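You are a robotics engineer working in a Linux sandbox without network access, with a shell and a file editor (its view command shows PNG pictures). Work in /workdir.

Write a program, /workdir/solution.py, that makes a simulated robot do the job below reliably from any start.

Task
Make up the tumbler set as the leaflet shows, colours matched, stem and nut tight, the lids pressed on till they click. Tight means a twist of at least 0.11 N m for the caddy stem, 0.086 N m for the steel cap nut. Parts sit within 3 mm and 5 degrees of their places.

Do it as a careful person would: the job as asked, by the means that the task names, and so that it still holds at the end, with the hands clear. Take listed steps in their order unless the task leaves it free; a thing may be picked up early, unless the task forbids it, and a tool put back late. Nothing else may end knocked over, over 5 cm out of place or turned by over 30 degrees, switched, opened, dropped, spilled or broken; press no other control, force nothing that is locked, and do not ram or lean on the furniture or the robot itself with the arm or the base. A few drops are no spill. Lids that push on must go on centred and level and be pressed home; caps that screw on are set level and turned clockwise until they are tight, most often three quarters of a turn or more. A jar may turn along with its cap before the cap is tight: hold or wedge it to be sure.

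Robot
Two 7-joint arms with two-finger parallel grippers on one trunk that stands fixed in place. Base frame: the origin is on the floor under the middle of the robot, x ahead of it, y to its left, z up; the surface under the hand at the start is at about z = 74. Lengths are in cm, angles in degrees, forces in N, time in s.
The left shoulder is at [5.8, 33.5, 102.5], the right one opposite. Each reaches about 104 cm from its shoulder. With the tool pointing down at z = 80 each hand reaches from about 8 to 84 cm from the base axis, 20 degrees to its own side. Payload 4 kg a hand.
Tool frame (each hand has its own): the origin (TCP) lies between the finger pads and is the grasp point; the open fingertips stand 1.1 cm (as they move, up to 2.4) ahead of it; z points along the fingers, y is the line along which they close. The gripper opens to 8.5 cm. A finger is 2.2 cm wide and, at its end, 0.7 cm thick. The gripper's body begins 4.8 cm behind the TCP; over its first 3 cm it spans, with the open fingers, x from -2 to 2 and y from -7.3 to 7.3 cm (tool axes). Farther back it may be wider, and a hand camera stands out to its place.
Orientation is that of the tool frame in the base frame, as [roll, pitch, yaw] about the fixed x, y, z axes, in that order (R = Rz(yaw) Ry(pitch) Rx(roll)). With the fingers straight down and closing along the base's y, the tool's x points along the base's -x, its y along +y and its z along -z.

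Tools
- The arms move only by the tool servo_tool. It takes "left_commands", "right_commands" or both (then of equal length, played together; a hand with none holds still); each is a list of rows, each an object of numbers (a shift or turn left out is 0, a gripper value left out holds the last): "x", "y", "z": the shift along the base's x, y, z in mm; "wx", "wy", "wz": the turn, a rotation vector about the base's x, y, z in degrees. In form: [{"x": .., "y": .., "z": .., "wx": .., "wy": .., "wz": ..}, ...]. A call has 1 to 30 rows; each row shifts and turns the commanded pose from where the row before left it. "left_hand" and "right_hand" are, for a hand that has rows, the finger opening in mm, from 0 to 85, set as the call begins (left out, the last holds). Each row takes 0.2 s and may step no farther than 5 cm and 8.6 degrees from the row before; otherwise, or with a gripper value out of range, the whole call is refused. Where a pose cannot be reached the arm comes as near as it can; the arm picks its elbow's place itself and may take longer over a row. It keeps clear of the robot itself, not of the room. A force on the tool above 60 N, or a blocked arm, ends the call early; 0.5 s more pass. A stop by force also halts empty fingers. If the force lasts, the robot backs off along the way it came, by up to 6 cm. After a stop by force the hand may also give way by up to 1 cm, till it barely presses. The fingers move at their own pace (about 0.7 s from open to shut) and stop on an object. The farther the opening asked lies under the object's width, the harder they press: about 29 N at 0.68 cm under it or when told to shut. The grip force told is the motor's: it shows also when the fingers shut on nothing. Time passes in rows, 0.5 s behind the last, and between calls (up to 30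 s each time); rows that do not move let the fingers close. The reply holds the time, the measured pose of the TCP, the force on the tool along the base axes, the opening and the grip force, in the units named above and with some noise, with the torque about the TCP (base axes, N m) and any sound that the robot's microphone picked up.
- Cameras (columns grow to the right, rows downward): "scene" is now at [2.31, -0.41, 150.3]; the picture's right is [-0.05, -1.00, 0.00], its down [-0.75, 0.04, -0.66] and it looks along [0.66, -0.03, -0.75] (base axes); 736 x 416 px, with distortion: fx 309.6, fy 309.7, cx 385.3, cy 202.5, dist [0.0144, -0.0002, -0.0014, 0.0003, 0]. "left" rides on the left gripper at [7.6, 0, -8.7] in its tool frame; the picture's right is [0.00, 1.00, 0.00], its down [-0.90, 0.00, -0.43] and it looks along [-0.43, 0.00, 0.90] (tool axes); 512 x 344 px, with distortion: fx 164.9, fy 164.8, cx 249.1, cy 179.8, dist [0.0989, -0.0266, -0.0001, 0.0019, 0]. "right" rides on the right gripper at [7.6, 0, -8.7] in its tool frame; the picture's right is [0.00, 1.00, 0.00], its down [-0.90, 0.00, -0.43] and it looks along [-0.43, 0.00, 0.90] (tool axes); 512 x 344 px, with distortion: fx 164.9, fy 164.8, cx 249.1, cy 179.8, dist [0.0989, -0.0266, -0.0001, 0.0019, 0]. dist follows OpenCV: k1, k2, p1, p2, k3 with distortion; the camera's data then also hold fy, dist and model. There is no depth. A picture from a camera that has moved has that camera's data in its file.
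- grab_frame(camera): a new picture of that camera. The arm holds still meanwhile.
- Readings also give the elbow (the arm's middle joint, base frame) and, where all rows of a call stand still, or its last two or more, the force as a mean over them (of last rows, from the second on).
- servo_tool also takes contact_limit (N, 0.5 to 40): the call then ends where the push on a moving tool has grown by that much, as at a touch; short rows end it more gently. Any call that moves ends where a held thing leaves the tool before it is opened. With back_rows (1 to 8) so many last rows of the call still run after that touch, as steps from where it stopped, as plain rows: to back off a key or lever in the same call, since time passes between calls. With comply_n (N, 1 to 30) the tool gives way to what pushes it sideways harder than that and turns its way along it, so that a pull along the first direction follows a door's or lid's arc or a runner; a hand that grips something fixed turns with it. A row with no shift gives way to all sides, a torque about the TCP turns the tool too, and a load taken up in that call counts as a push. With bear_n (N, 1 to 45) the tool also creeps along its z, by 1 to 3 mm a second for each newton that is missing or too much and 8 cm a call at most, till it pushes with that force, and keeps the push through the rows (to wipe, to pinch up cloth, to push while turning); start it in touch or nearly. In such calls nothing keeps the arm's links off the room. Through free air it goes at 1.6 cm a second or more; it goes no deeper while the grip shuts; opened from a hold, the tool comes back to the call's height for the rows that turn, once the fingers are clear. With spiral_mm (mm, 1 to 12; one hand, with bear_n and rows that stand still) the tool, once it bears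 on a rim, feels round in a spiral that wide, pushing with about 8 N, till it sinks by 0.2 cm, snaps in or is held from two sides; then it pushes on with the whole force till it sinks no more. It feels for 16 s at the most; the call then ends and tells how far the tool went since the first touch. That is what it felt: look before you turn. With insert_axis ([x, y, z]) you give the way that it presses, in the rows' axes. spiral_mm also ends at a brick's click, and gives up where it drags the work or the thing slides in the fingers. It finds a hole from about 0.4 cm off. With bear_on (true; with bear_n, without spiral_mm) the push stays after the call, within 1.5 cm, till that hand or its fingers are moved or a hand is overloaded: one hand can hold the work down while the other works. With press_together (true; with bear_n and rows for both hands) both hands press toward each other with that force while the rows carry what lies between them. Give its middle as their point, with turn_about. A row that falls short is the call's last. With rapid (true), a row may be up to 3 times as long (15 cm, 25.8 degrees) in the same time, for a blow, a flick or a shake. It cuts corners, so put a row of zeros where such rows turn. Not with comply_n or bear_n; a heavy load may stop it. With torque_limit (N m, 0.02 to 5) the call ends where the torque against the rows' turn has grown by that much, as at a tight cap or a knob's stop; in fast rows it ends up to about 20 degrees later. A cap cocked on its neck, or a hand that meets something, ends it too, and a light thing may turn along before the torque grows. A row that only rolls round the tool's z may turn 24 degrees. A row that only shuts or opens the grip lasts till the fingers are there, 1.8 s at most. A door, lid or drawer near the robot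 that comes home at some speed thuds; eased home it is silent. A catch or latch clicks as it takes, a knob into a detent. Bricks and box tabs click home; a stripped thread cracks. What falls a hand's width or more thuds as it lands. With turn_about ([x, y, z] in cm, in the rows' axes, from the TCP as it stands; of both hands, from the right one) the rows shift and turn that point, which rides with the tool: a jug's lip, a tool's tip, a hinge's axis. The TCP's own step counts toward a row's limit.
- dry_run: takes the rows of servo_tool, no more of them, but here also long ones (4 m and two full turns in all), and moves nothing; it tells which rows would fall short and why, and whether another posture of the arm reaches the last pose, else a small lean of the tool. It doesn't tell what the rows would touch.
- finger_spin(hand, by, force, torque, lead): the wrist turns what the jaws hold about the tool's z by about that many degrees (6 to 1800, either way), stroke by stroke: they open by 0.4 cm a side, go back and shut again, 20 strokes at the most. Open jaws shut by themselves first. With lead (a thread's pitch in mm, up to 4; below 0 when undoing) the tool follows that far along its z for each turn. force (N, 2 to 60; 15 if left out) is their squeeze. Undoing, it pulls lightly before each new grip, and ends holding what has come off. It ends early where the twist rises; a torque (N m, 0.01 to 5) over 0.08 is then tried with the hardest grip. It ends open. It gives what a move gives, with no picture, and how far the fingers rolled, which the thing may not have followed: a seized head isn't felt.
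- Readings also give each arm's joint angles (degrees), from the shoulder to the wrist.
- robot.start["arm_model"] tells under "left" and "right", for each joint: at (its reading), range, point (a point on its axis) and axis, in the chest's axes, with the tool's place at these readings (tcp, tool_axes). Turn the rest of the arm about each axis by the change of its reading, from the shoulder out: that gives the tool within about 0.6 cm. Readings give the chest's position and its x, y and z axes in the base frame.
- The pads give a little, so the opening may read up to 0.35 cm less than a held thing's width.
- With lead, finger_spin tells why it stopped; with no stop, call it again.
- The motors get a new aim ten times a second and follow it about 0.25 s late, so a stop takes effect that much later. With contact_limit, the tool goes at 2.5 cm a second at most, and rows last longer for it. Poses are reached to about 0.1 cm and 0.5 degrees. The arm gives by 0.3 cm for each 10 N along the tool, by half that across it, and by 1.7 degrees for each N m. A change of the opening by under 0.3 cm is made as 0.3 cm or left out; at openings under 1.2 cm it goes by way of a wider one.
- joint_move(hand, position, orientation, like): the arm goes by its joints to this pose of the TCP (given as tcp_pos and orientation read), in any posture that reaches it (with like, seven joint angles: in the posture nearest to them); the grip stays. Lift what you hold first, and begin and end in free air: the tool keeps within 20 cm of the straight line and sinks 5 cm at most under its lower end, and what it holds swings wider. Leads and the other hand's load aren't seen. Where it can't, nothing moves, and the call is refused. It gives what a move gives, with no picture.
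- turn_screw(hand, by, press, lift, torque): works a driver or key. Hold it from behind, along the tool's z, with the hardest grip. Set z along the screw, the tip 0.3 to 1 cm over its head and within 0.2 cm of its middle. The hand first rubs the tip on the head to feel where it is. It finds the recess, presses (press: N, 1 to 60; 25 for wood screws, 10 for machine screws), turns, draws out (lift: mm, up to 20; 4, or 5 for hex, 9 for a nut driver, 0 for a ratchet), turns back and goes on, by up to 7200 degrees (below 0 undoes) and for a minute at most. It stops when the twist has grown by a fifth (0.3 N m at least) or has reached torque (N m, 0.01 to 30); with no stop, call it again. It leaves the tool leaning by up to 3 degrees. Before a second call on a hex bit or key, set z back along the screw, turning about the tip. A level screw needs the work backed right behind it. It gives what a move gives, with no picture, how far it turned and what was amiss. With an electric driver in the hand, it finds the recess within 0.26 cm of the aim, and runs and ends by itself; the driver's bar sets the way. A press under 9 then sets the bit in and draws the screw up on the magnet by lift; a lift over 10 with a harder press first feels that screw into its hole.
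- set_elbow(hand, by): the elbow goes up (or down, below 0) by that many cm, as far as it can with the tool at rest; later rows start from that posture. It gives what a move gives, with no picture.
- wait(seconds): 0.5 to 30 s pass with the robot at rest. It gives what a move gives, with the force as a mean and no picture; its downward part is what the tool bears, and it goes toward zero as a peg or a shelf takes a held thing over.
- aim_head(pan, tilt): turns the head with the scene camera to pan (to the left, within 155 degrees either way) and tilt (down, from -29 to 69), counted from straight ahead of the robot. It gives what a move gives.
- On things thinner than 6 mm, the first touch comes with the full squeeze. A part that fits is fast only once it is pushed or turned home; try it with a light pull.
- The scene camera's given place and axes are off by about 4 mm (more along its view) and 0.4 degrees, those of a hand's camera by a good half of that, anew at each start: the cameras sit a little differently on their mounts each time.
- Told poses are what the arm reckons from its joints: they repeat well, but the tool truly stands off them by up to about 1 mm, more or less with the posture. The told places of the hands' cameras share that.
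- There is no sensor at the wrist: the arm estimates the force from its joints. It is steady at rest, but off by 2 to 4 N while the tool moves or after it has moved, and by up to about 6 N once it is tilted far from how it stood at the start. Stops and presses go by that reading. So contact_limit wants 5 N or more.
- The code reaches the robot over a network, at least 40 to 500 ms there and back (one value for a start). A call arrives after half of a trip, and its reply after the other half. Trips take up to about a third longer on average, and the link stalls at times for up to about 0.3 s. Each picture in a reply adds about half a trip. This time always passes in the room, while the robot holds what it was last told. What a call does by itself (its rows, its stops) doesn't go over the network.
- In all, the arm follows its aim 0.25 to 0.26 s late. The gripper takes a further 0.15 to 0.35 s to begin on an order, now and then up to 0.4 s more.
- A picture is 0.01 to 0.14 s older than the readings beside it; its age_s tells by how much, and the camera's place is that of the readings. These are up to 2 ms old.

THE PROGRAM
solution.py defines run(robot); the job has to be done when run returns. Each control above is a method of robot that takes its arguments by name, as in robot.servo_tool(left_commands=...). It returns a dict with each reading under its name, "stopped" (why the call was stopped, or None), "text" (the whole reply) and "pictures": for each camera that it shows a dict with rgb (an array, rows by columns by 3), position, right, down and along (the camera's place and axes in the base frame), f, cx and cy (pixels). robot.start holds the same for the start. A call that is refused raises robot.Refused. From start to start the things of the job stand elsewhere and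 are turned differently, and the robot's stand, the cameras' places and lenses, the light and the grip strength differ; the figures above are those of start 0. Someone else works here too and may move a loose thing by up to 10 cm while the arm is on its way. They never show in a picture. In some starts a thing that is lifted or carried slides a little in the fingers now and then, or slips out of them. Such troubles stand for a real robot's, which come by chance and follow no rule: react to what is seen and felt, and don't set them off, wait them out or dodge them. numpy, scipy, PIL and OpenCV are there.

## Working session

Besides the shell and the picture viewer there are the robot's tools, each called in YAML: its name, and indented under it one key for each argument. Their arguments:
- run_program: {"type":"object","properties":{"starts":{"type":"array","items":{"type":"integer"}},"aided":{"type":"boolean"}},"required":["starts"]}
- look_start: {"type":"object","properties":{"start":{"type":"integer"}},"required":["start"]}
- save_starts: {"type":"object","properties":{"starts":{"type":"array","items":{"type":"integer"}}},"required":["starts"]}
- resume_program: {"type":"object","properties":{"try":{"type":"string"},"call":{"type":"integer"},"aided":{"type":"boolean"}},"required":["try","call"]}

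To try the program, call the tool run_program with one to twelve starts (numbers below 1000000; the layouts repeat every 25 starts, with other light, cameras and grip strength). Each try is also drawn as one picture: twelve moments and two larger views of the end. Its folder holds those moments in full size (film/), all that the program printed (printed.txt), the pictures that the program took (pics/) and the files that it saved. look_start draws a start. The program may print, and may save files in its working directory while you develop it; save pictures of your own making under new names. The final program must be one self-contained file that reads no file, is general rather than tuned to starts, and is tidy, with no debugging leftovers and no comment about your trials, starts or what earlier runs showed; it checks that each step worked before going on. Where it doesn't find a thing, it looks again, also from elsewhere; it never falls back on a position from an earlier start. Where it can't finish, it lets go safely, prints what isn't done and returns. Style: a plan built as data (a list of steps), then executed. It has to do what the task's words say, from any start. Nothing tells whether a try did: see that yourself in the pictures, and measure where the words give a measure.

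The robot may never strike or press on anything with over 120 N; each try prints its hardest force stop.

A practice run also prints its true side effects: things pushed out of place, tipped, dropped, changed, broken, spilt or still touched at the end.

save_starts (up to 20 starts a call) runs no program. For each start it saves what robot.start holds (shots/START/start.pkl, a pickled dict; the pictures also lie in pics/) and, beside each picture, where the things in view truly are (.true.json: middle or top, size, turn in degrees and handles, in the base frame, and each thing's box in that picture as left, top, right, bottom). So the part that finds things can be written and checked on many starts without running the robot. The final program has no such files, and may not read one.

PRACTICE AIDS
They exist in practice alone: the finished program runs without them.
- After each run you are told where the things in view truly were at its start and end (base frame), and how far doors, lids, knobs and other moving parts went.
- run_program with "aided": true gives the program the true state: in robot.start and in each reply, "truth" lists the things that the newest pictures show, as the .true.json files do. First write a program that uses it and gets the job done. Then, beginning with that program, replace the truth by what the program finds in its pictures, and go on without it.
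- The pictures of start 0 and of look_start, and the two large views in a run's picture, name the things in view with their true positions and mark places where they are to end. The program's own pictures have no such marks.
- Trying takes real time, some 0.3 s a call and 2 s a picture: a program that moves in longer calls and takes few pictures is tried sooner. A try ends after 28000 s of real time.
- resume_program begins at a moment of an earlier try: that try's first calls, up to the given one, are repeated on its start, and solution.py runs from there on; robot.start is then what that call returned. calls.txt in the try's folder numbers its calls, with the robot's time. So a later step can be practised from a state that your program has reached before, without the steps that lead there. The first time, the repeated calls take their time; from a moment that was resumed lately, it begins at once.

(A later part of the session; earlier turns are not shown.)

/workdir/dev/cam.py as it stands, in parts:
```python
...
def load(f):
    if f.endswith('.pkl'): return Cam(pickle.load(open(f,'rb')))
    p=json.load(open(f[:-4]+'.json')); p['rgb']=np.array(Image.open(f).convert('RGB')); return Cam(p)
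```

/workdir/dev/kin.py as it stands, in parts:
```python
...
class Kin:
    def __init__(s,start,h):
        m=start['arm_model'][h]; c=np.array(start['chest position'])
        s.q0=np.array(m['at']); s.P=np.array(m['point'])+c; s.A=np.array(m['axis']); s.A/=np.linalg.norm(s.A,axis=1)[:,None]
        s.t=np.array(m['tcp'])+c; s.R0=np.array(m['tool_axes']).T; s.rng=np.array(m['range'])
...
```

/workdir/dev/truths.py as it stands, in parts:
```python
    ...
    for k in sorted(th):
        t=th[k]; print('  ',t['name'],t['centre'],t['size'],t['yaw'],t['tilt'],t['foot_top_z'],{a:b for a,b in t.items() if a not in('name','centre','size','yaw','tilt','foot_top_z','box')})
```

```bash
mkdir -p /workdir/src; cd /workdir; cat > src/10_head.py <<'E'
"""Make up the tumbler set: stem, grip, nut, boots, tumblers, lids and straws, in the leaflet's order.

Lengths are in cm, angles in degrees, forces in N; places are in the base frame unless said otherwise.
"""
import math
from dataclasses import dataclass, field, replace

import cv2
import numpy as np
from scipy.ndimage import gaussian_filter1d
from scipy.spatial.transform import Rotation

# ----------------------------------------------------------------------------------------------
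# What the kit and the robot measure
# ----------------------------------------------------------------------------------------------

TABLE = 74.0
TRAY_FLOOR = TABLE + 0.6
TRAY_RIM = TABLE + 1.25
TRAY_HALF = np.array([15.2, 14.2])
CADDY_TOP = TABLE + 2.2
CADDY_HALF = 8.5
WELLS = 4.4 * np.array([[1, 1, 0], [1, -1, 0], [-1, -1, 0], [-1, 1, 0]])
RING_RADIUS = 3.17
STUD_HEIGHT = 1.1
COLOURS = ("purple", "green", "orange", "teal")
UP = np.array([0.0, 0.0, 1.0])


@dataclass(frozen=True)
class Shape:
    """A round part: its solid sections (radius, bottom, top) and the circles (radius, height) that show as edges."""
    sections: tuple
    circles: tuple

    @property
    def radius(self):
        return max(section[0] for section in self.sections)

    @property
    def height(self):
        return self.sections[-1][2]


SHAPES = {
    "stem": Shape(((0.9, 0, 15.0), (0.25, 15.0, 17.9)), ((0.9, 0), (0.9, 15.0), (0.22, 17.9))),
    "grip": Shape(((2.2, 0, 1.8),), ((2.2, 0), (2.17, 1.77), (0.35, 1.8))),
    "nut": Shape(((0.9, 0, 1.2), (0.6, 1.2, 1.5)), ((0.9, 0), (0.85, 1.25))),
    "boot": Shape(((2.5, 0, 2.6),), ((2.48, 0), (2.5, 2.58), (2.16, 2.58))),
    "tumbler": Shape(((2.1, 0, 9.5),), ((2.08, 0), (1.77, 9.5))),
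    "lid": Shape(((1.75, 0, 0.7), (2.2, 0.7, 1.7)), ((2.2, 0.7), (2.16, 1.66), (0.52, 1.7))),
    "straw": Shape(((0.4, 0, 11.6), (0.6, 11.6, 14.2)), ((0.4, 0), (0.6, 11.6), (0.6, 14.2), (0.3, 14.2))),
    "holder": Shape(((1.1, 0, 3.4),), ((1.1, 0), (1.1, 3.4))),
}

# Hue, saturation and brightness (as a multiple of the table's) after white balance.
TINTS = {
    "purple": ((255, 305), (0.22, 2), (0.2, 9)),
    "green": ((78, 135), (0.22, 2), (0.2, 9)),
    "teal": ((158, 198), (0.24, 2), (0.2, 9)),
    "orange": ((12, 35), (0.56, 2), (0.3, 9)),
    "brown": ((8, 29), (0.28, 0.7), (0.25, 1.45)),
    "wood": ((29, 52), (0.26, 0.8), (0.5, 9)),
}


class Trouble(Exception):
    """A step did not work out; it may be tried again."""


def turn(vector):
    """The rotation matrix of a rotation vector in degrees."""
    return Rotation.from_rotvec(vector, degrees=True).as_matrix()


def unit(vector):
    return vector / np.maximum(np.linalg.norm(vector, axis=-1, keepdims=True), 1e-9)


def wrap(angle):
    return (angle + 180.0) % 360.0 - 180.0


def flat(vector):
    """The horizontal length of a vector, or of each of many."""
    return np.linalg.norm(np.asarray(vector)[..., :2], axis=-1)


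def ring(count):
    """Horizontal unit vectors spread evenly round a circle."""
    angles = (np.arange(count) + 0.5) * 2 * math.pi / count
    return np.stack([np.cos(angles), np.sin(angles), np.zeros(count)], axis=1)


def grid(*axes):
    return np.stack(np.meshgrid(*axes, indexing="ij"), axis=-1).reshape(-1, len(axes))


def steps(half, step):
    """Evenly spaced values from about -half to half, zero among them."""
    count = int(round(half / step))
    return np.arange(-count, count + 1) * step


def tip_reach(width):
    """How far the fingertips stand ahead of the TCP at an opening."""
    return 1.1 + 0.94 * (math.sqrt(5.715 ** 2 - (width / 2 - 0.5) ** 2) - 4.31)


def hand_boxes(width):
    """The gripper at an opening, as boxes (lower corner, upper corner) in the tool frame."""
    half, tip = width / 2, tip_reach(width)
    finger = [((-1.1, half, tip - 1.5), (1.1, half + 0.8, tip)),
              ((-1.1, half, tip - 3.8), (1.1, half + 1.2, tip - 1.5)),
              ((-1.8, half - 0.2, tip - 5.2), (1.8, half + 3.2, tip - 3.8)),
              ((-2.0, max(half - 1.6, 0), -7.8), (2.0, min(half + 4.4, 7.3), tip - 5.2))]
    mirrored = [((lo[0], -hi[1], lo[2]), (hi[0], -lo[1], hi[2])) for lo, hi in finger]
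    body = [((-2.0, -3.6, -7.8), (2.0, 3.6, -4.8)),
            ((-2.0, -7.3, -10.3), (2.0, 7.3, -6.8)),
            ((-5.9, -2.3, -12.2), (-3.0, 2.3, -8.3)),
            ((-3.8, -2.2, -26.0), (3.8, 2.2, -10.2)),
            ((-2.2, -3.8, -26.0), (2.2, 3.8, -10.2)),
            ((3.0, -4.7, -17.5), (8.5, 4.7, -13.5)),
            ((5.7, -2.3, -11.8), (10.4, 2.3, -7.8))]
    return np.array(finger + mirrored + body, float)


@dataclass
class Pose:
    pos: np.ndarray
    rot: np.ndarray = field(default_factory=lambda: np.eye(3))

    @property
    def axis(self):
        return self.rot[:, 2]

    @property
    def tilt(self):
        return math.degrees(math.acos(np.clip(self.axis[2], -1, 1)))

    @property
    def yaw(self):
        return math.degrees(math.atan2(self.rot[1, 0], self.rot[0, 0]))

    def place(self, local):
        return np.asarray(local, float) @ self.rot.T + self.pos

    def local(self, points):
        return (np.asarray(points, float) - self.pos) @ self.rot

    def inverse(self):
        return Pose(-self.pos @ self.rot, self.rot.T)

    def shifted(self, by):
        return Pose(self.pos + by, self.rot)

    def __matmul__(self, other):
        return Pose(self.place(other.pos), self.rot @ other.rot)


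@dataclass(eq=False)
class Part:
    """A round part; its pose has the origin in the middle of its foot and z along its axis."""
    kind: str
    colour: str
    pose: Pose = None
    fitted: bool = False

    @property
    def shape(self):
        return SHAPES[self.kind]

    @property
    def name(self):
        return f"{self.colour} {self.kind}" if self.colour in COLOURS else self.kind

    def outline(self, eye):
        """Points on the edges that may show from the eye, and their tangents, in the part's frame."""
        points, tangents = [], []
        for radius, height in self.shape.circles:
            spokes = ring(max(12, int(radius * 24)))
            points.append(spokes * radius + UP * height)
            tangents.append(np.cross(UP, spokes))
        bearing = math.atan2(eye[1], eye[0])
        for radius, bottom, top in self.shape.sections:
            if flat(eye) > 1.2 * radius and top - bottom > 0.5:
                heights = np.arange(bottom + 0.2, top - 0.1, 0.3)[:, None]
                for side in (-1, 1):
                    angle = bearing + side * math.acos(radius / flat(eye))
                    points.append(radius * np.array([math.cos(angle), math.sin(angle), 0]) + UP * heights)
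                    tangents.append(UP + 0 * heights)
        points, tangents = np.concatenate(points), np.concatenate(tangents)
        shown = ~self.blocks(points, eye, -0.07)
        return points[shown], tangents[shown]

    def blocks(self, points, eye, margin):
        """Which of the points (in the part's frame) the part hides from the eye."""
        rays = eye - points
        rise = np.where(abs(rays[:, 2]) < 1e-6, 1e-6, rays[:, 2])
        nearest = -np.sum(points[:, :2] * rays[:, :2], axis=1) / np.maximum(flat(rays) ** 2, 1e-9)
        hidden = np.zeros(len(points), bool)
        for radius, bottom, top in self.shape.sections:
            ends = (np.array([[bottom - margin], [top + margin]]) - points[:, 2]) / rise
            first, last = np.maximum(ends.min(axis=0), 0), np.minimum(ends.max(axis=0), 1)
            closest = points + np.minimum(np.maximum(nearest, first), last)[:, None] * rays
            hidden |= (first < last) & (flat(closest) < radius + margin)
        return hidden


@dataclass(eq=False)
class Caddy:
    """The wooden base; its pose has the origin in the middle of its top."""
    pose: Pose
    colours: tuple = ()

    def well(self, colour):
        return self.pose.place(WELLS[self.colours.index(colour)])

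    @staticmethod
    def outline(eye):
        spokes = ring(48)
        points = np.concatenate([well + RING_RADIUS * spokes for well in WELLS])
        return points, np.tile(np.cross(UP, spokes), (len(WELLS), 1))

    @staticmethod
    def blocks(points, eye, margin):
        """Which of the points (in the caddy's frame) lie under its top as seen from the eye."""
        crossing = points + (eye - points) * (-points[:, 2] / (eye[2] - points[:, 2]))[:, None]
        return (points[:, 2] < margin) & (abs(crossing[:, :2]).max(axis=1) < CADDY_HALF + margin)


def square_outline(half, step):
    """Points along the sides of a rectangle with these half lengths."""
    along_x, along_y = np.arange(-half[0], half[0], step), np.arange(-half[1], half[1], step)
    return np.concatenate([grid(along_x, [-half[1], half[1]], [0]), grid([-half[0], half[0]], along_y, [0])])


E
cat > src/20_vision.py <<'E'
# ----------------------------------------------------------------------------------------------
# Pictures
# ----------------------------------------------------------------------------------------------

class View:
    """One picture with its camera. `mount` corrects the told camera pose; `hand` is (tool pose, opening)."""

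    def __init__(self, picture, mount=None, hand=None, balance=None):
        self.image = picture["rgb"].astype(np.float32)
        left, _, right = np.linalg.svd(np.array([picture["right"], picture["down"], picture["along"]], float).T)
        self.told = Pose(np.array(picture["position"], float), left @ right)
        self.pose = self.told @ mount if mount else self.told
        self.focal = np.array([picture["f"], picture.get("fy", picture["f"])])
        self.centre = np.array([picture["cx"], picture["cy"]])
        self.lens = np.array(picture.get("dist", np.zeros(5)), float)
        self.hand = hand
        self.smooth = cv2.GaussianBlur(self.image, (0, 0), 0.7)
        greys = self.read(self.smooth, grid(np.arange(46.0, 84), np.arange(-55.0, 50), [TABLE]))
        greys = greys[(greys.min(axis=1) > 45) & (np.ptp(greys, axis=1) < 0.3 * greys.max(axis=1))]
        if len(greys) < 20:
            greys = np.full((1, 3), 120.0)
        self.balance = np.median(greys / greys.mean(axis=1, keepdims=True), axis=0) if balance is None else balance
        self.hsv = cv2.cvtColor((self.smooth / self.balance / np.median(greys)).astype(np.float32), cv2.COLOR_RGB2HSV)
        soft = cv2.GaussianBlur(self.image, (0, 0), 1.0)
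        self.slopes = [cv2.Sobel(soft, cv2.CV_32F, 1 - k, k, scale=0.125) for k in (0, 1)]

    @property
    def eye(self):
        return self.pose.pos

    def project(self, points):
        """The pixels of points; those far outside the lens's field land outside the picture."""
        local = self.pose.local(points)
        plane = local[..., :2] / np.maximum(local[..., 2:], 1e-3)
        x, y = plane[..., 0], plane[..., 1]
        square = np.minimum(x * x + y * y, 3.6)
        k1, k2, p1, p2, k3 = self.lens
        radial = 1 + square * (k1 + square * (k2 + square * k3))
        tangential = np.stack([2 * p1 * x * y + p2 * (square + 2 * x * x),
                               2 * p2 * x * y + p1 * (square + 2 * y * y)], axis=-1)
        bent = plane * radial[..., None] + np.where(square[..., None] < 3.6, tangential, 0)
        return np.clip(bent * self.focal + self.centre, -1e4, 1e4)

    @staticmethod
    def sample(image, pixels, method=cv2.INTER_LINEAR):
        """The image's values at an array of pixels."""
        listed = np.asarray(pixels, np.float32).reshape(-1, 2)
        padded = np.concatenate([listed, np.zeros((1024 - len(listed) % 1024, 2), np.float32)])
        values = cv2.remap(image, padded.reshape(-1, 1024, 2), None, method)
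        return values.reshape(-1, *image.shape[2:])[:len(listed)].reshape(pixels.shape[:-1] + image.shape[2:])

    def read(self, image, points):
        return self.sample(image, self.project(points))

    def tint(self, colour):
        """For each pixel, from 0 to 1, how well it has that colour."""
        share = np.ones(self.hsv.shape[:2], np.float32)
        for channel, ((low, high), ramp) in enumerate(zip(TINTS[colour], (5.0, 0.1, 0.15))):
            value = self.hsv[..., channel]
            share *= np.clip(np.minimum(value - low, high - value) / ramp + 0.5, 0, 1)
        return share

    def shows(self, points, others=(), margin=0.15):
        """Which of the points lie in the picture, hidden neither by the gripper nor by the other things."""
        listed = points.reshape(-1, 3)
        pixels = self.project(listed)
        shown = np.all((pixels > 3) & (pixels < np.array(self.image.shape[1::-1]) - 4), axis=1)
        if self.hand:
            tool, width = self.hand
            eye = tool.local(self.eye)
            rays = tool.local(listed) - eye
            rays = np.where(abs(rays) < 1e-6, 1e-6, rays)
            for low, high in hand_boxes(width)[:-2]:
                first, second = (low - 0.08 - eye) / rays, (high + 0.08 - eye) / rays
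                enter, leave = np.minimum(first, second).max(axis=1), np.maximum(first, second).min(axis=1)
                shown &= ~((enter < leave) & (enter < 1.05) & (leave > 0))
        for other in others:
            shown &= ~other.blocks(other.pose.local(listed), other.pose.local(self.eye), margin)
        return shown.reshape(points.shape[:-1])

    def edges(self, thing, pose, others):
        """The visible outline of a thing: points in its own frame, their pixels and the normals there."""
        points, tangents = thing.outline(pose.local(self.eye))
        shown = self.shows(pose.place(points), others)
        points, tangents = points[shown], tangents[shown]
        pixels = self.project(pose.place(points))
        along = unit(self.project(pose.place(points + 0.01 * tangents)) - pixels)
        return points, pixels, along[:, ::-1] * [1, -1]

    def edge_strength(self, pixels, normals):
        """From 0 to 1, how strong an edge runs through each pixel, across its normal."""
        across = sum(self.sample(slope, pixels) * normals[..., k:k + 1] for k, slope in enumerate(self.slopes))
        strength = np.linalg.norm(across, axis=-1)
        return strength / (strength + 14.0)

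    def trace(self, pixels, normals, reach):
        """The strongest edge within reach of each pixel along its normal: where it is, and a weight for it."""
        offsets = steps(reach + 1.5, 0.25)
        profiles = self.sample(self.image, pixels[:, None] + offsets[:, None] * normals[:, None], cv2.INTER_CUBIC)
        slope = 4 * np.linalg.norm(gaussian_filter1d(profiles, 2.4, axis=1, order=1, mode="nearest"), axis=2)
        before, middle, after = slope[:, :-2], slope[:, 1:-1], slope[:, 2:]
        offsets = offsets[1:-1]
        peaks = (middle > before) & (middle >= after) & (abs(offsets) <= reach)
        merit = peaks * middle * np.exp(-0.5 * (offsets / reach) ** 2)
        best = (np.arange(len(pixels)), merit.argmax(axis=1))
        bend = np.minimum(before[best] - 2 * middle[best] + after[best], -1e-6)
        found = offsets[best[1]] + np.clip(0.125 * (before[best] - after[best]) / bend, -0.25, 0.25)
        return pixels + found[:, None] * normals, np.clip((middle[best] - 5) / 20, 0, 1) * peaks[best]


# ----------------------------------------------------------------------------------------------
# Measuring things by their edges
# ----------------------------------------------------------------------------------------------

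@dataclass
class Freedom:
    """How a pose may change: about a pivot in the thing, by shifts and turns along `axes`, with these spreads."""
    spread: tuple
    axes: np.ndarray = field(default_factory=lambda: np.eye(3))
    pivot: np.ndarray = field(default_factory=lambda: np.zeros(3))

    def apply(self, pose, change):
        rot = turn(self.axes @ change[3:]) @ pose.rot
        return Pose(pose.place(self.pivot) + self.axes @ change[:3] - rot @ self.pivot, rot)


STANDING = Freedom((2, 2, 0.001, 0.001, 0.001, 0.001))
LYING_FLAT = Freedom((2, 2, 0.001, 0.001, 0.001, 10))


@dataclass
class Fit:
    """A measured pose, with the share of the visible outline that lies on edges and how many points that has."""
    pose: Pose
    support: float
    points: int

    @property
    def good(self):
        return self.support > 0.45 and self.points >= 20


def best_match(views, thing, pose, changes, freedom=STANDING, others=()):
    """Of the given changes to a pose, the pose whose outline lies best on edges, and how well."""
    turns = Rotation.from_rotvec(changes[:, 3:] @ freedom.axes.T, degrees=True).as_matrix()
    total, count = np.zeros(len(changes)), 0
    for view in views:
        points, _, normals = view.edges(thing, pose, others)
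        arms = (points - freedom.pivot) @ pose.rot.T
        moved = arms @ turns.transpose(0, 2, 1) + (pose.place(freedom.pivot) + changes[:, :3] @ freedom.axes.T)[:, None]
        total += view.edge_strength(view.project(moved), normals).sum(axis=1)
        count += len(points)
    return freedom.apply(pose, changes[total.argmax()]), total.max() / max(count, 1)


def solve(misfit, weights, values, spread):
    """Robust least squares of misfits in pixels, with values that are expected near zero."""
    for _ in range(4):
        now = misfit(values)
        slopes = np.stack([(misfit(values + 1e-3 * step) - now) / 1e-3 for step in np.eye(len(values))], axis=1)
        trust = weights / (1 + (now / 0.5) ** 2)
        values = values - np.linalg.solve(slopes.T @ (slopes * trust[:, None]) + np.diag(spread ** -2.0),
                                          slopes.T @ (now * trust) + values / spread ** 2)
    return values


def measure(views, thing, start, freedom=STANDING, others=(), search=0.0, mount_spread=None):
    """Fit a thing's outline to the edges in the views, starting within `search` of a pose.

    With `mount_spread` the mount of the camera that took the views is fitted too, and the views take it on.
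    """
    if search:
        near = steps(search, max(0.08, search / 12))
        start = best_match(views, thing, start, grid(near, near, [0], [0], [0], [0]), STANDING, others)[0]
    spread = np.array(freedom.spread + (mount_spread or ()), float)
    values = np.zeros(len(spread))

    def pose_for(trial):
        if mount_spread:
            for view in views:
                view.pose = view.told @ Pose(trial[6:9], turn(trial[9:]))
        return freedom.apply(start, trial[:6])

    def misfit(trial):
        pose = pose_for(trial)
        return np.concatenate([np.sum((view.project(pose.place(points)) - found) * normals, axis=1)
                               for view, points, found, normals, _ in traced])

    for reach in (5, 3, 2, 1.5) if mount_spread else (2.5, 1.5, 1.25):
        current, traced = pose_for(values), []
        for view in views:
            points, pixels, normals = view.edges(thing, current, others)
            found, weights = view.trace(pixels, normals, reach)
            traced.append((view, points, found, normals, weights))
        weights = np.concatenate([entry[-1] for entry in traced])
        if len(weights) < 8:
            return Fit(start, 0.0, len(weights))
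        values = solve(misfit, weights, values, spread)
    support = np.mean((abs(misfit(values)) < 0.8) & (weights > 0.1))
    return Fit(pose_for(values), float(support), len(weights))


# ----------------------------------------------------------------------------------------------
# Finding things by their colour and size
# ----------------------------------------------------------------------------------------------

WORK_AREA = (np.arange(44.0, 88.0, 0.4), np.arange(-70.0, 62.0, 0.4))


def find_square(view, inside, outside, height, yaws, allowed):
    """The level pose at which wood shows at the inside points and not at the outside points, and its score."""
    xs, ys = WORK_AREA
    wood = view.read(np.maximum(view.tint("wood"), view.tint("orange")), grid(xs, ys, [height]))
    wood = wood.reshape(len(xs), len(ys))
    size = int(np.linalg.norm(outside, axis=1).max() / 0.4) + 2
    barred = ~allowed(grid(xs, ys)).reshape(wood.shape)
    best = (None, 0.0)
    for yaw in yaws:
        kernel = np.zeros((2 * size + 1, 2 * size + 1), np.float32)
        for points, sign in ((inside, 1.0), (outside, -1.0)):
            cells = np.rint((points @ turn(UP * yaw).T)[:, :2] / 0.4).astype(int) + size
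            np.add.at(kernel, tuple(cells.T), sign / len(points))
        score = np.where(barred, 0, cv2.filter2D(wood, -1, kernel, borderType=cv2.BORDER_CONSTANT))
        row, column = np.unravel_index(score.argmax(), score.shape)
        if score.max() > best[1]:
            best = (Pose(np.array([xs[row], ys[column], height]), turn(UP * yaw)), float(score.max()))
    return best


def find_caddy(view):
    """The caddy with the colours of its wells, or None."""
    pose, score = find_square(view, square_outline([8.0, 8.0], 0.2), square_outline([10.0, 9.4], 0.2), CADDY_TOP,
                              steps(44, 2), lambda places: np.ones(len(places), bool))
    if score < 0.4:
        return None
    caddy = Caddy(pose)
    near = steps(1.4, 0.2)
    pose = best_match([view], caddy, pose, grid(near, near, [0], [0], [0], steps(4, 2)))[0]
    caddy.pose = measure([view], caddy, pose, LYING_FLAT).pose
    return caddy


def ring_colours(view, caddy):
    """The colour of each well's ring: the four colours dealt out so that they suit the picture best."""
    shades = np.array([np.median(view.read(view.image, caddy.pose.place(well + 2.92 * ring(36))), axis=0)
                       for well in WELLS]) / view.balance
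    shades = np.log(shades / shades.mean(axis=1, keepdims=True))
    looks = {"purple": (0.2, -0.8, 0.6), "green": (-0.1, 0.7, -0.6), "orange": (0.7, 0.0, -0.7),
             "teal": (-0.8, 0.3, 0.5)}
    return max(permutations(COLOURS), key=lambda order: np.sum(shades * [looks[colour] for colour in order]))


def find_trays(view, caddy):
    """The poses of the trays on either side of the caddy."""
    inside = square_outline(TRAY_HALF, 0.2)
    outside = np.concatenate([square_outline(TRAY_HALF + gap, 0.2) for gap in (-1.4, 1.4)])
    found = [find_square(view, inside, outside, TRAY_RIM - 0.2, steps(20, 1),
                         lambda places: side * (places[:, 1] - caddy.pose.pos[1]) > 18) for side in (1, -1)]
    return [pose for pose, score in found if score > 0.15]


def floor_at(places, trays):
    """The height of the tray or table under each place."""
    heights = np.full(len(places), TABLE)
    for tray in trays:
        heights[np.all(abs(tray.local(places)[:, :2]) < TRAY_HALF, axis=1)] = TRAY_FLOOR
    return heights


def probes(kind):
    """Points (away from the camera, sideways, up) of a standing part: in its colour, beside it, and in its hole."""
    radius, bottom, top = max(SHAPES[kind].sections)
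    tall = top - bottom > 3
    heights = np.linspace(bottom + 0.3, top - (2.6 if kind == "tumbler" else 0.3), 8 if tall else 2)
    arc = ring(16)
    near, far = arc[arc[:, 0] < 0], arc[arc[:, 0] > 0]
    inside = [near[1:-1] * (radius - 0.3) + UP * height for height in heights]
    beside = [grid([0], [-radius - 0.5, radius + 0.5], heights), near * (radius + 0.5) + UP * bottom]
    hole = np.zeros((0, 3))
    if kind == "tumbler":
        hole = arc * 1.2 + UP * top
    else:
        inside.append(arc * (radius - 0.3) + UP * top)
        beside.append(far * (radius + 0.5) + UP * top)
    if kind in ("lid", "grip"):
        hole = arc[::4] * 0.12 + UP * (top - 0.1)
    if kind == "boot":
        inside.append(arc * 0.4 + UP * top)
    return np.concatenate(inside), np.concatenate(beside), hole


def likeness(view, part, feet, others):
    """For each foot place, how much the picture looks like the part standing there; NaN where it is hidden."""
    away = unit((feet - view.eye) * [1, 1, 0])
    frames = np.stack([away, np.cross(UP, away), UP + 0 * away], axis=1)
    inside, beside, hole = (feet[:, None] + points @ frames for points in probes(part.kind))
    tint = view.tint(part.colour)

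    def mean(image, points):
        shown = view.shows(points, others)
        return np.sum(view.read(image, points) * shown, axis=1) / np.maximum(shown.sum(axis=1), 1), shown.mean(axis=1)

    (filled, share), (spilt, _) = mean(tint, inside), mean(tint, beside)
    score = filled - 0.7 * spilt
    if hole.size:
        bright = np.ascontiguousarray(view.hsv[..., 2])
        (in_hole, hole_share), (on_part, _) = mean(bright, hole), mean(bright, inside)
        darker = np.clip(1.6 * (1 - in_hole / np.maximum(on_part, 0.01)), 0, 1)
        if part.kind == "tumbler":
            score = 0.6 * score + 0.6 * np.minimum(filled, 0.7) * (darker + 1 - mean(tint, hole)[0]) / 1.4
            share = np.minimum(share * 2, hole_share)
        else:
            score = score * (0.7 + 0.3 * darker)
    return np.where(share > 0.4, score, np.nan)


def spot(view, part, trays, others, around=None):
    """The pose where the standing part shows best, anywhere or close around a place, and its score."""
    if around is None:
        feet = grid(*WORK_AREA, [TABLE])
    else:
        feet = grid(steps(1.2, 0.2), steps(1.2, 0.2), [0]) + around
    feet[:, 2] = floor_at(feet, trays)
    if around is None:
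        tint = cv2.blur(view.tint(part.colour), (5, 5))
        radius, bottom, top = max(part.shape.sections)
        shares = [view.read(tint, feet + UP * height) for height in np.linspace(bottom, top, 5)]
        feet = feet[np.mean(shares, axis=0) > 0.22]
        feet = feet[view.shows(feet + UP * top, [other for other in others if isinstance(other, Caddy)])]
    scores = likeness(view, part, feet, others) if len(feet) else np.array([np.nan])
    if np.mean(np.isnan(scores)) > (0.999 if around is None else 0.5):
        return None, math.nan
    return Pose(feet[np.nanargmax(scores)]), float(np.nanmax(scores))


E
sed -i 's/^from dataclasses import.*/&\nfrom itertools import permutations/' src/10_head.py
cat > dev/lib.py <<'E'
import glob, json, pickle, sys, time
import numpy as np
from PIL import Image, ImageDraw
exec(''.join(open(f).read() for f in sorted(glob.glob('/workdir/src/[0-8]*.py'))),globals())
np.set_printoptions(precision=2,suppress=True,linewidth=170)
def pic(f):
    if f.endswith('.pkl'): return pickle.load(open(f,'rb'))
    p=json.load(open(f[:-4]+'.json')); p['rgb']=np.array(Image.open(f).convert('RGB')); return p
NOM=Pose(np.array([7.58,0,-8.7]),np.array([[0,1,0],[-0.9028,0,-0.43],[-0.43,0,0.9028]]).T)
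def handview(f,mount=None,width=8.5):
    p=pic(f); v=View(p,mount); v.hand=(v.told@NOM.inverse(),width); return v
def truth(s):
    th={}
    for c in ['scene','left','right']:
        for t in json.load(open(f'/workdir/shots/{s%25}/pics/000_{c}.true.json'))['things']:
            th[(t['name'],tuple(t['centre']))]=t
    out={}
    for (n,c),t in th.items():
        w=n.split(); k={'tumbler caddy':'caddy','steel straw':'straw','round caddy grip':'grip'}.get(n) or w[0]+' '+w[-1]
        out.setdefault(k,[]).append(np.array([c[0],c[1],t['foot_top_z'][0],t['yaw']]))
    return out
def draw(view,items,scale=3,box=None):
    im=Image.fromarray(view.image.astype(np.uint8)); im=im.resize((im.width*scale,im.height*scale),Image.BICUBIC); d=ImageDraw.Draw(im); allp=[]
    for thing,pose,others in items:
        _,px,_=view.edges(thing,pose,others); allp.append(px)
        for u,v in (px+.5)*scale: d.rectangle([u-.5,v-.5,u+.5,v+.5],fill=(255,0,0))
    if box=='auto':
        a=np.concatenate(allp)
        if not len(a): return im
        box=np.r_[a.min(0)-12,a.max(0)+12]
    return im.crop(tuple(int(b*scale) for b in box)) if box is not None else im
def sheet(ims,out,cols,cell=None):
    if cell: 
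        ims=[m.resize((max(1,int(m.width*min(cell/m.width,cell/m.height))),max(1,int(m.height*min(cell/m.width,cell/m.height)))),Image.LANCZOS) for m in ims]
    w=max(m.width for m in ims);h=max(m.height for m in ims); W=Image.new('RGB',(w*cols,h*((len(ims)+cols-1)//cols)))
    for i,m in enumerate(ims): W.paste(m,((i%cols)*w,(i//cols)*h))
    W.save(out)
E
cat > dev/t_scene.py <<'E'
import sys; sys.path.insert(0,'/workdir/dev')
from lib import *
for s in range(1,13):
    t0=time.time(); v=View(pic(f'/workdir/runs/005_start{s}/x_scene.pkl')); T=truth(s)
    cad=find_caddy(v); tr=find_trays(v,cad); off=cad.pose.pos[:2]-T['caddy'][0][:2]
    print(s,'caddy',off,round(cad.pose.yaw-T['caddy'][0][3]-90,1),ring_colours(v,cad)==COLOURS,[(t.pos[:2],round(t.yaw)) for t in tr])
    others=[cad]; line=''
    for kind,cols in [('tumbler',COLOURS),('boot',COLOURS),('lid',COLOURS),('grip',['brown']),('stem',['wood']),('holder',['wood']*5)]:
        for c in cols:
            p=Part(kind,c); pose,sc=spot(v,p,tr,others)
            if pose is None: line+=f' {p.name} NONE'; continue
            p.pose=pose; others.append(p); key='straw' if kind=='holder' else p.name
            e=min(flat(pose.pos[:2]-off-t[:2]) for t in T[key]) if key in T else -1
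            line+=f' {c[0]}{kind[0]}:{sc:.2f}/{e:.1f}'
    print('   ',line,round(time.time()-t0,1))
E
python3 dev/t_scene.py
```

```text
1 caddy [0.06 0.23] -0.1 True [(array([64.4, 29.2]), 0), (array([ 65.2, -25.6]), -1)]
     pt:1.20/0.3 gt:1.20/0.5 ot:0.97/1.1 tt:1.20/0.4 pb:0.98/0.3 gb:0.99/0.3 ob:0.86/0.4 tb:0.95/0.5 pl:0.99/-1.0 gl:0.97/-1.0 ol:0.98/46.8 tl:0.95/71.7 bg:0.69/0.4 ws:0.91/-1.0 wh:0.90/1.0 wh:0.85/0.2 wh:0.85/1.2 wh:0.84/23.6 wh:0.83/0.9 5.5
2 caddy [-0.23  1.17] -0.0 True [(array([64.4, 25.6]), 0), (array([ 62.4, -30.4]), -2)]
     pt:1.20/1.1 gt:1.20/0.7 ot:0.93/23.6 tt:1.20/0.7 pb:0.99/0.7 gb:0.99/0.5 ob:0.78/26.9 tb:0.99/1.0 pl:0.97/-1.0 gl:0.92/-1.0 ol:0.87/51.2 tl:0.98/62.6 bg:0.71/0.3 ws:0.91/-1.0 wh:0.90/0.7 wh:0.89/1.0 wh:0.89/0.5 wh:0.88/0.6 wh:0.88/1.1 6.7
3 caddy [ 0.11 -0.67] -0.9 True [(array([64.4, 28. ]), 0), (array([ 64.8, -28. ]), -4)]
     pt:1.16/0.3 gt:1.20/0.2 ot:1.02/24.2 tt:1.19/0.1 pb:0.98/0.3 gb:0.97/0.3 ob:0.75/25.9 tb:0.98/0.0 pl:0.93/-1.0 gl:0.87/-1.0 ol:0.74/0.2 tl:0.95/62.9 bg:0.67/0.5 ws:0.91/-1.0 wh:0.89/0.7 wh:0.91/0.2 wh:0.89/0.6 wh:0.88/0.6 wh:0.88/0.7 6.3
4 caddy [-0.2  -0.88] -0.6 True [(array([64.4, 21.6]), 0), (array([ 62.4, -28.8]), -5)]
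     pt:1.19/0.6 gt:1.20/1.3 ot:1.00/23.8 tt:1.20/0.6 pb:0.95/0.7 gb:0.94/0.5 ob:0.76/26.2 tb:0.97/1.2 pl:0.96/-1.0 gl:0.96/-1.0 ol:0.97/51.9 tl:0.92/68.1 bg:0.71/0.4 ws:0.86/-1.0 wh:0.90/0.9 wh:0.89/0.9 wh:0.88/1.0 wh:0.87/0.5 wh:0.86/0.5 5.1
5 caddy [0.6  0.35] 0.1 True [(array([65.2, 29.2]), 0), (array([ 65.2, -28.8]), 0)]
     pt:1.18/0.5 gt:1.19/0.4 ot:0.83/1.3 tt:1.20/0.6 pb:0.95/0.4 gb:0.96/0.5 ob:0.85/0.3 tb:0.99/0.5 pl:0.85/-1.0 gl:0.91/-1.0 ol:0.71/0.5 tl:0.97/54.3 bg:0.64/0.9 ws:0.90/-1.0 wh:0.90/1.1 wh:0.89/1.1 wh:0.86/0.3 wh:0.86/1.1 wh:0.86/0.3 5.8
6 caddy [-1.06 -0.43] -0.0 True [(array([63.2, 28. ]), 0), (array([ 63.6, -30.8]), 1)]
     pt:1.12/0.5 gt:1.20/0.3 ot:1.01/22.6 tt:1.20/0.3 pb:0.99/0.5 gb:0.98/0.2 ob:0.76/53.4 tb:0.96/0.5 pl:0.94/-1.0 gl:1.00/-1.0 ol:0.93/53.6 tl:0.98/51.3 bg:0.68/0.5 ws:0.87/-1.0 wh:0.91/0.8 wh:0.92/0.3 wh:0.90/0.4 wh:0.89/0.6 wh:0.91/0.4 6.6
7 caddy [1.42 0.3 ] -0.6 True [(array([65.6, 19.6]), 0), (array([ 66.8, -37.2]), -1)]
     pt:1.20/0.6 gt:1.19/0.4 ot:0.96/25.8 tt:1.20/0.6 pb:1.00/0.4 gb:0.97/0.5 ob:0.76/28.7 tb:0.99/0.4 pl:0.94/-1.0 gl:0.93/-1.0 ol:0.79/56.2 tl:0.96/55.5 bg:0.64/0.3 ws:0.90/-1.0 wh:0.92/0.7 wh:0.91/0.8 wh:0.89/0.9 wh:0.89/1.0 wh:0.90/0.2 6.5
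8 caddy [-0.23  0.22] -0.5 True [(array([64.4, 24.4]), 0), (array([ 64. , -33.6]), 0)]
     pt:1.20/1.0 gt:1.20/1.1 ot:1.09/1.7 tt:1.19/0.6 pb:0.98/0.9 gb:0.96/0.6 ob:0.86/0.4 tb:0.93/1.1 pl:0.94/-1.0 gl:0.95/-1.0 ol:0.69/51.3 tl:0.90/54.1 bg:0.76/58.1 ws:0.93/-1.0 wh:0.90/1.2 wh:0.90/0.8 wh:0.88/0.8 wh:0.87/0.3 wh:0.86/0.3 6.1
9 caddy [-0.02 -0.2 ] -0.6 True [(array([64.4, 28.4]), 0), (array([ 63.2, -28.4]), 0)]
     pt:1.19/0.3 gt:1.20/0.4 ot:0.88/44.4 tt:1.20/0.5 pb:0.99/0.4 gb:0.97/0.3 ob:0.94/0.3 tb:0.99/0.4 pl:1.00/-1.0 gl:0.99/-1.0 ol:0.86/57.8 tl:0.99/74.2 bg:0.62/0.2 ws:0.88/-1.0 wh:0.90/0.9 wh:0.89/0.3 wh:0.86/0.8 wh:0.88/0.3 wh:0.85/0.8 5.8
10 caddy [-1.39 -0.26] -0.4 True [(array([63.2, 28.4]), 0), (array([ 62.8, -28.8]), 0)]
     pt:1.19/0.7 gt:1.20/0.5 ot:1.15/0.7 tt:1.20/0.2 pb:0.98/0.4 gb:0.96/0.5 ob:0.91/0.5 tb:0.96/0.5 pl:0.99/-1.0 gl:0.93/-1.0 ol:0.72/0.3 tl:0.94/59.9 bg:0.68/0.3 ws:0.90/-1.0 wh:0.89/0.4 wh:0.88/0.7 wh:0.90/0.3 wh:0.87/0.4 wh:0.86/0.4 6.1
11 caddy [-1.38  0.95] -0.7 True [(array([63.6, 29.6]), 0), (array([ 62., -26.]), -3)]
     pt:1.19/0.5 gt:1.20/0.8 ot:0.94/25.1 tt:1.20/0.7 pb:0.98/0.8 gb:0.98/0.9 ob:0.72/55.7 tb:0.99/0.8 pl:0.91/-1.0 gl:0.98/-1.0 ol:0.78/54.4 tl:0.92/57.0 bg:0.68/0.7 ws:0.89/-1.0 wh:0.91/1.1 wh:0.90/1.0 wh:0.90/1.0 wh:0.88/0.3 wh:0.87/0.4 5.6
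12 caddy [-0.67  0.63] -1.1 True [(array([63.6, 30. ]), 0), (array([ 64. , -28.4]), 0)]
     pt:0.87/75.4 gt:1.20/0.7 ot:1.00/24.0 tt:1.20/0.7 pb:0.99/0.5 gb:0.97/0.6 ob:0.80/26.1 tb:0.98/0.6 pl:0.93/-1.0 gl:0.95/-1.0 ol:0.79/51.8 tl:1.00/61.8 bg:0.66/71.8 ws:0.90/-1.0 wh:0.90/1.2 wh:0.92/0.4 wh:0.90/0.8 wh:0.90/0.2 wh:0.88/0.8 5.8
```

```bash
cd /workdir; python3 - <<'E'
import re
h=open('src/10_head.py').read()
h=h.replace('''    def blocks(self, points, eye, margin):
        """Which of the points (in the part's frame)''','''    def hulls(self, margin):
        """Sets of points whose convex hulls make up the part."""
        return [self.pose.place(np.concatenate([ring(16) * (radius + margin) + UP * z for z in (bottom, top)]))
                for radius, bottom, top in self.shape.sections]

    def blocks(self, points, eye, margin):
        """Which of the points (in the part's frame)''')
h=h.replace('''    @staticmethod
    def blocks(points, eye, margin):''','''    def hulls(self, margin):
        sides = np.linspace(-1, 1, 5) * (CADDY_HALF + margin)
        return [self.pose.place(grid(sides, sides, [TABLE - CADDY_TOP, 0]))]

    @staticmethod
    def blocks(points, eye, margin):''')
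open('src/10_head.py','w').write(h)
v=open('src/20_vision.py').read()
v=v.replace('''    def edges(self, thing, pose, others):''','''    def unexplained(self, others, margin=0.3):
        """For each pixel, 1 where it shows neither the gripper nor one of the other things."""
        hulls = [hull for other in others for hull in other.hulls(margin)]
        if self.hand:
            tool, width = self.hand
            hulls += [tool.place(grid(*np.linspace(low - 0.1, high + 0.1, 4).T))
                      for low, high in hand_boxes(width)[:-4]]
        mask = np.ones(self.image.shape[:2], np.float32)
        for hull in hulls:
            hull = hull[self.pose.local(hull)[:, 2] > 1.0]
            if len(hull) > 2:
                cv2.fillConvexPoly(mask, cv2.convexHull(np.rint(self.project(hull)).astype(np.int32)), 0.0)
        return mask

    def edges(self, thing, pose, others):''')
i=v.index('def likeness(')
v=v[:i]+'''def likeness(view, part, feet, free):
    """For each foot place, how much the free pixels look like the part standing there; NaN where it is hidden."""
    away = unit((feet - view.eye) * [1, 1, 0])
    frames = np.stack([away, np.cross(UP, away), UP + 0 * away], axis=1)
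    layers = np.dstack([view.tint(part.colour) * free, view.hsv[..., 2] * free, free])

    def means(points):
        tint, bright, share = view.read(layers, feet[:, None] + points @ frames).mean(axis=1).T
        return tint / np.maximum(share, 0.01), bright / np.maximum(share, 0.01), share

    inside, beside, hole = probes(part.kind)
    filled, bright, share = means(inside)
    score = filled - 0.7 * means(beside)[0]
    if part.kind == "tumbler":
        _, in_mouth, mouth_share = means(hole)
        score = np.minimum(score / 0.85, 1) * (0.4 + 0.6 * np.clip((0.7 - in_mouth) / 0.4, 0, 1))
        share = np.minimum(2 * share, mouth_share)
    elif hole.size:
        score *= 0.8 + 0.2 * np.clip(2.5 * (1 - means(hole)[1] / np.maximum(bright, 0.01)), 0, 1)
    return np.where(share > 0.4, score * np.minimum(0.7 + 0.4 * share, 1), np.nan)


def spot(view, part, trays, others, around=None, within=1.2):
    """The pose where the standing part shows best, anywhere or around a place, and its score (NaN if hidden)."""
    free = view.unexplained(others)
    if around is None:
        feet = grid(*WORK_AREA, [TABLE])
    else:
        near = steps(within, 0.2 if within < 3 else 0.3)
        feet = grid(near, near, [0]) + around
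    feet[:, 2] = floor_at(feet, trays)
    if len(feet) > 1000:
        tint = cv2.blur(view.tint(part.colour) * free, (5, 5))
        _, bottom, top = max(part.shape.sections)
        feet = feet[np.mean([view.read(tint, feet + UP * z) for z in np.linspace(bottom, top, 5)], axis=0) > 0.15]
    elif np.mean(np.isnan(likeness(view, part, feet[::7], free))) > 0.3:
        return None, math.nan
    scores = likeness(view, part, feet, free) if len(feet) else np.array([np.nan])
    if np.all(np.isnan(scores)):
        return None, math.nan
    return Pose(feet[np.nanargmax(scores)]), float(np.nanmax(scores))


def spot_all(view, parts, trays, others):
    """Find standing parts anywhere in a view, the clearest first; sets their poses and returns those found."""
    found = []
    for needed in (0.85, 0.72, 0.55):
        for part in parts:
            if part not in found:
                pose, score = spot(view, part, trays, list(others) + found)
                if score > needed:
                    part.pose = pose
                    found.append(part)
    return found


'''
open('src/20_vision.py','w').write(v)
E
cat > dev/t_scene.py <<'E'
import sys; sys.path.insert(0,'/workdir/dev')
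from lib import *
for s in range(1,13):
    t0=time.time(); v=View(pic(f'/workdir/runs/005_start{s}/x_scene.pkl')); T=truth(s)
    cad=find_caddy(v); tr=find_trays(v,cad); off=cad.pose.pos[:2]-T['caddy'][0][:2]
    parts=[Part(k,c) for k,cols in [('tumbler',COLOURS),('boot',COLOURS),('lid',COLOURS),('stem',['wood']),('holder',['wood']*4),('grip',['brown'])] for c in cols]
    f=spot_all(v,parts,tr,[cad]); line=''
    for p in parts:
        if p.pose is None: line+=f' {p.name} NONE'; continue
        key='straw' if p.kind=='holder' else p.name
        e=min(flat(p.pose.pos[:2]-off-t[:2]) for t in T[key]) if key in T else -1
        sc=spot(v,p,tr,[cad]+[q for q in f if q is not p],p.pose.pos)[1]
        line+=f' {p.colour[0]}{p.kind[0]}:{sc*100:.0f}'+(f'/{e:.1f}' if e>1.3 else '')+(str(p.pose.pos[:2].round()) if e<0 else '')
    print(s,line,round(time.time()-t0,1))
E
python3 dev/t_scene.py
```

```text
1  pt:100 gt:100 ot:100 tt:nan pb:98 gb:99 ob:88 tb:98 pl:77[ 70. -33.] gl:97[ 53. -16.] ol:83 tl:89 ws:93[ 76. -36.] wh:91 wh:85 wh:84 wh:82 bg:82 1.1
2  pt:100 gt:100 ot:100 tt:nan pb:99 gb:100 ob:92 tb:99 pl:95[ 52. -50.] gl:93[ 60. -19.] ol:85 tl:93 ws:92[ 73. -42.] wh:93 wh:90 wh:90 wh:88 bg:81 1.0
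3  pt:100 gt:100 ot:100 tt:nan pb:98 gb:98 ob:89 tb:99 pl:98[ 53. -26.] gl:96[ 55. -18.] ol:84 tl:83 ws:94[ 75. -39.] wh:91 wh:92 wh:89 wh:90 bg:77 1.0
4  pt:100 gt:100 ot:98 tt:nan pb:98 gb:95 ob:87 tb:98 pl:83[ 51. -28.] gl:87[ 53. -18.] ol:78 tl:70 ws:87[ 72. -40.] wh:90 wh:89 wh:90 wh:90 bg:81 0.9
5  pt:100 gt:100 ot:100 tt:nan pb:99 gb:96 ob:87 tb:99 pl:83[ 65. -38.] gl:96[ 55. -19.] ol:81 tl:80 ws:91[ 76. -39.] wh:90 wh:90 wh:87 wh:89 bg:79 0.9
6  pt:100 gt:100 ot:94 tt:nan pb:99 gb:98 ob:92 tb:99 pl:89[ 53. -43.] gl:96[ 54. -19.] ol:83 tl:83 ws:88[ 74. -41.] wh:93 wh:91 wh:90 wh:89 bg:82 0.9
7  pt:100 gt:100 ot:98 tt:nan pb:100 gb:98 ob:93 tb:99 pl:86[ 56. -38.] gl:91[ 57. -28.] ol:83 tl:74 ws:90[ 78. -48.] wh:93 wh:92 wh:90 wh:91 bg:75 1.0
8  pt:100 gt:100 ot:90 tt:100 pb:98 gb:99 ob:86 tb:96 pl:79[ 60. -44.] gl:89[ 57. -24.] ol:78 tl:70 ws:95[ 75. -44.] wh:92 wh:90 wh:91 wh:88 bg:77 1.0
9  pt:100 gt:100 ot:94 tt:nan pb:99 gb:99 ob:94 tb:100 pl:86[ 54. -34.] gl:98[ 53. -16.] ol:79 tl:86 ws:90[ 74. -39.] wh:90 wh:86 wh:87 wh:75 bg:75 1.0
10  pt:100 gt:100 ot:100 tt:100 pb:100 gb:99 ob:93 tb:98 pl:84[ 59. -46.] gl:98[ 52. -17.] ol:82 tl:81 ws:92[ 74. -39.] wh:90 wh:91 wh:88 wh:88 bg:78 0.9
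11  pt:100 gt:100 ot:95 tt:nan pb:100 gb:98 ob:90 tb:99 pl:93[ 54. -37.] gl:100[ 52. -16.] ol:84 tl:93 ws:90[ 72. -37.] wh:91 wh:90 wh:91 wh:88/1.3 bg:83 1.0
12  pt:100 gt:nan ot:100 tt:98 pb:99 gb:98 ob:90 tb:98 pl:88[ 54. -35.] gl:86[ 70. -16.] ol:81 tl:87 ws:91[ 75. -39.] wh:91 wh:92 wh:91 wh:90 bg:72 0.9
```

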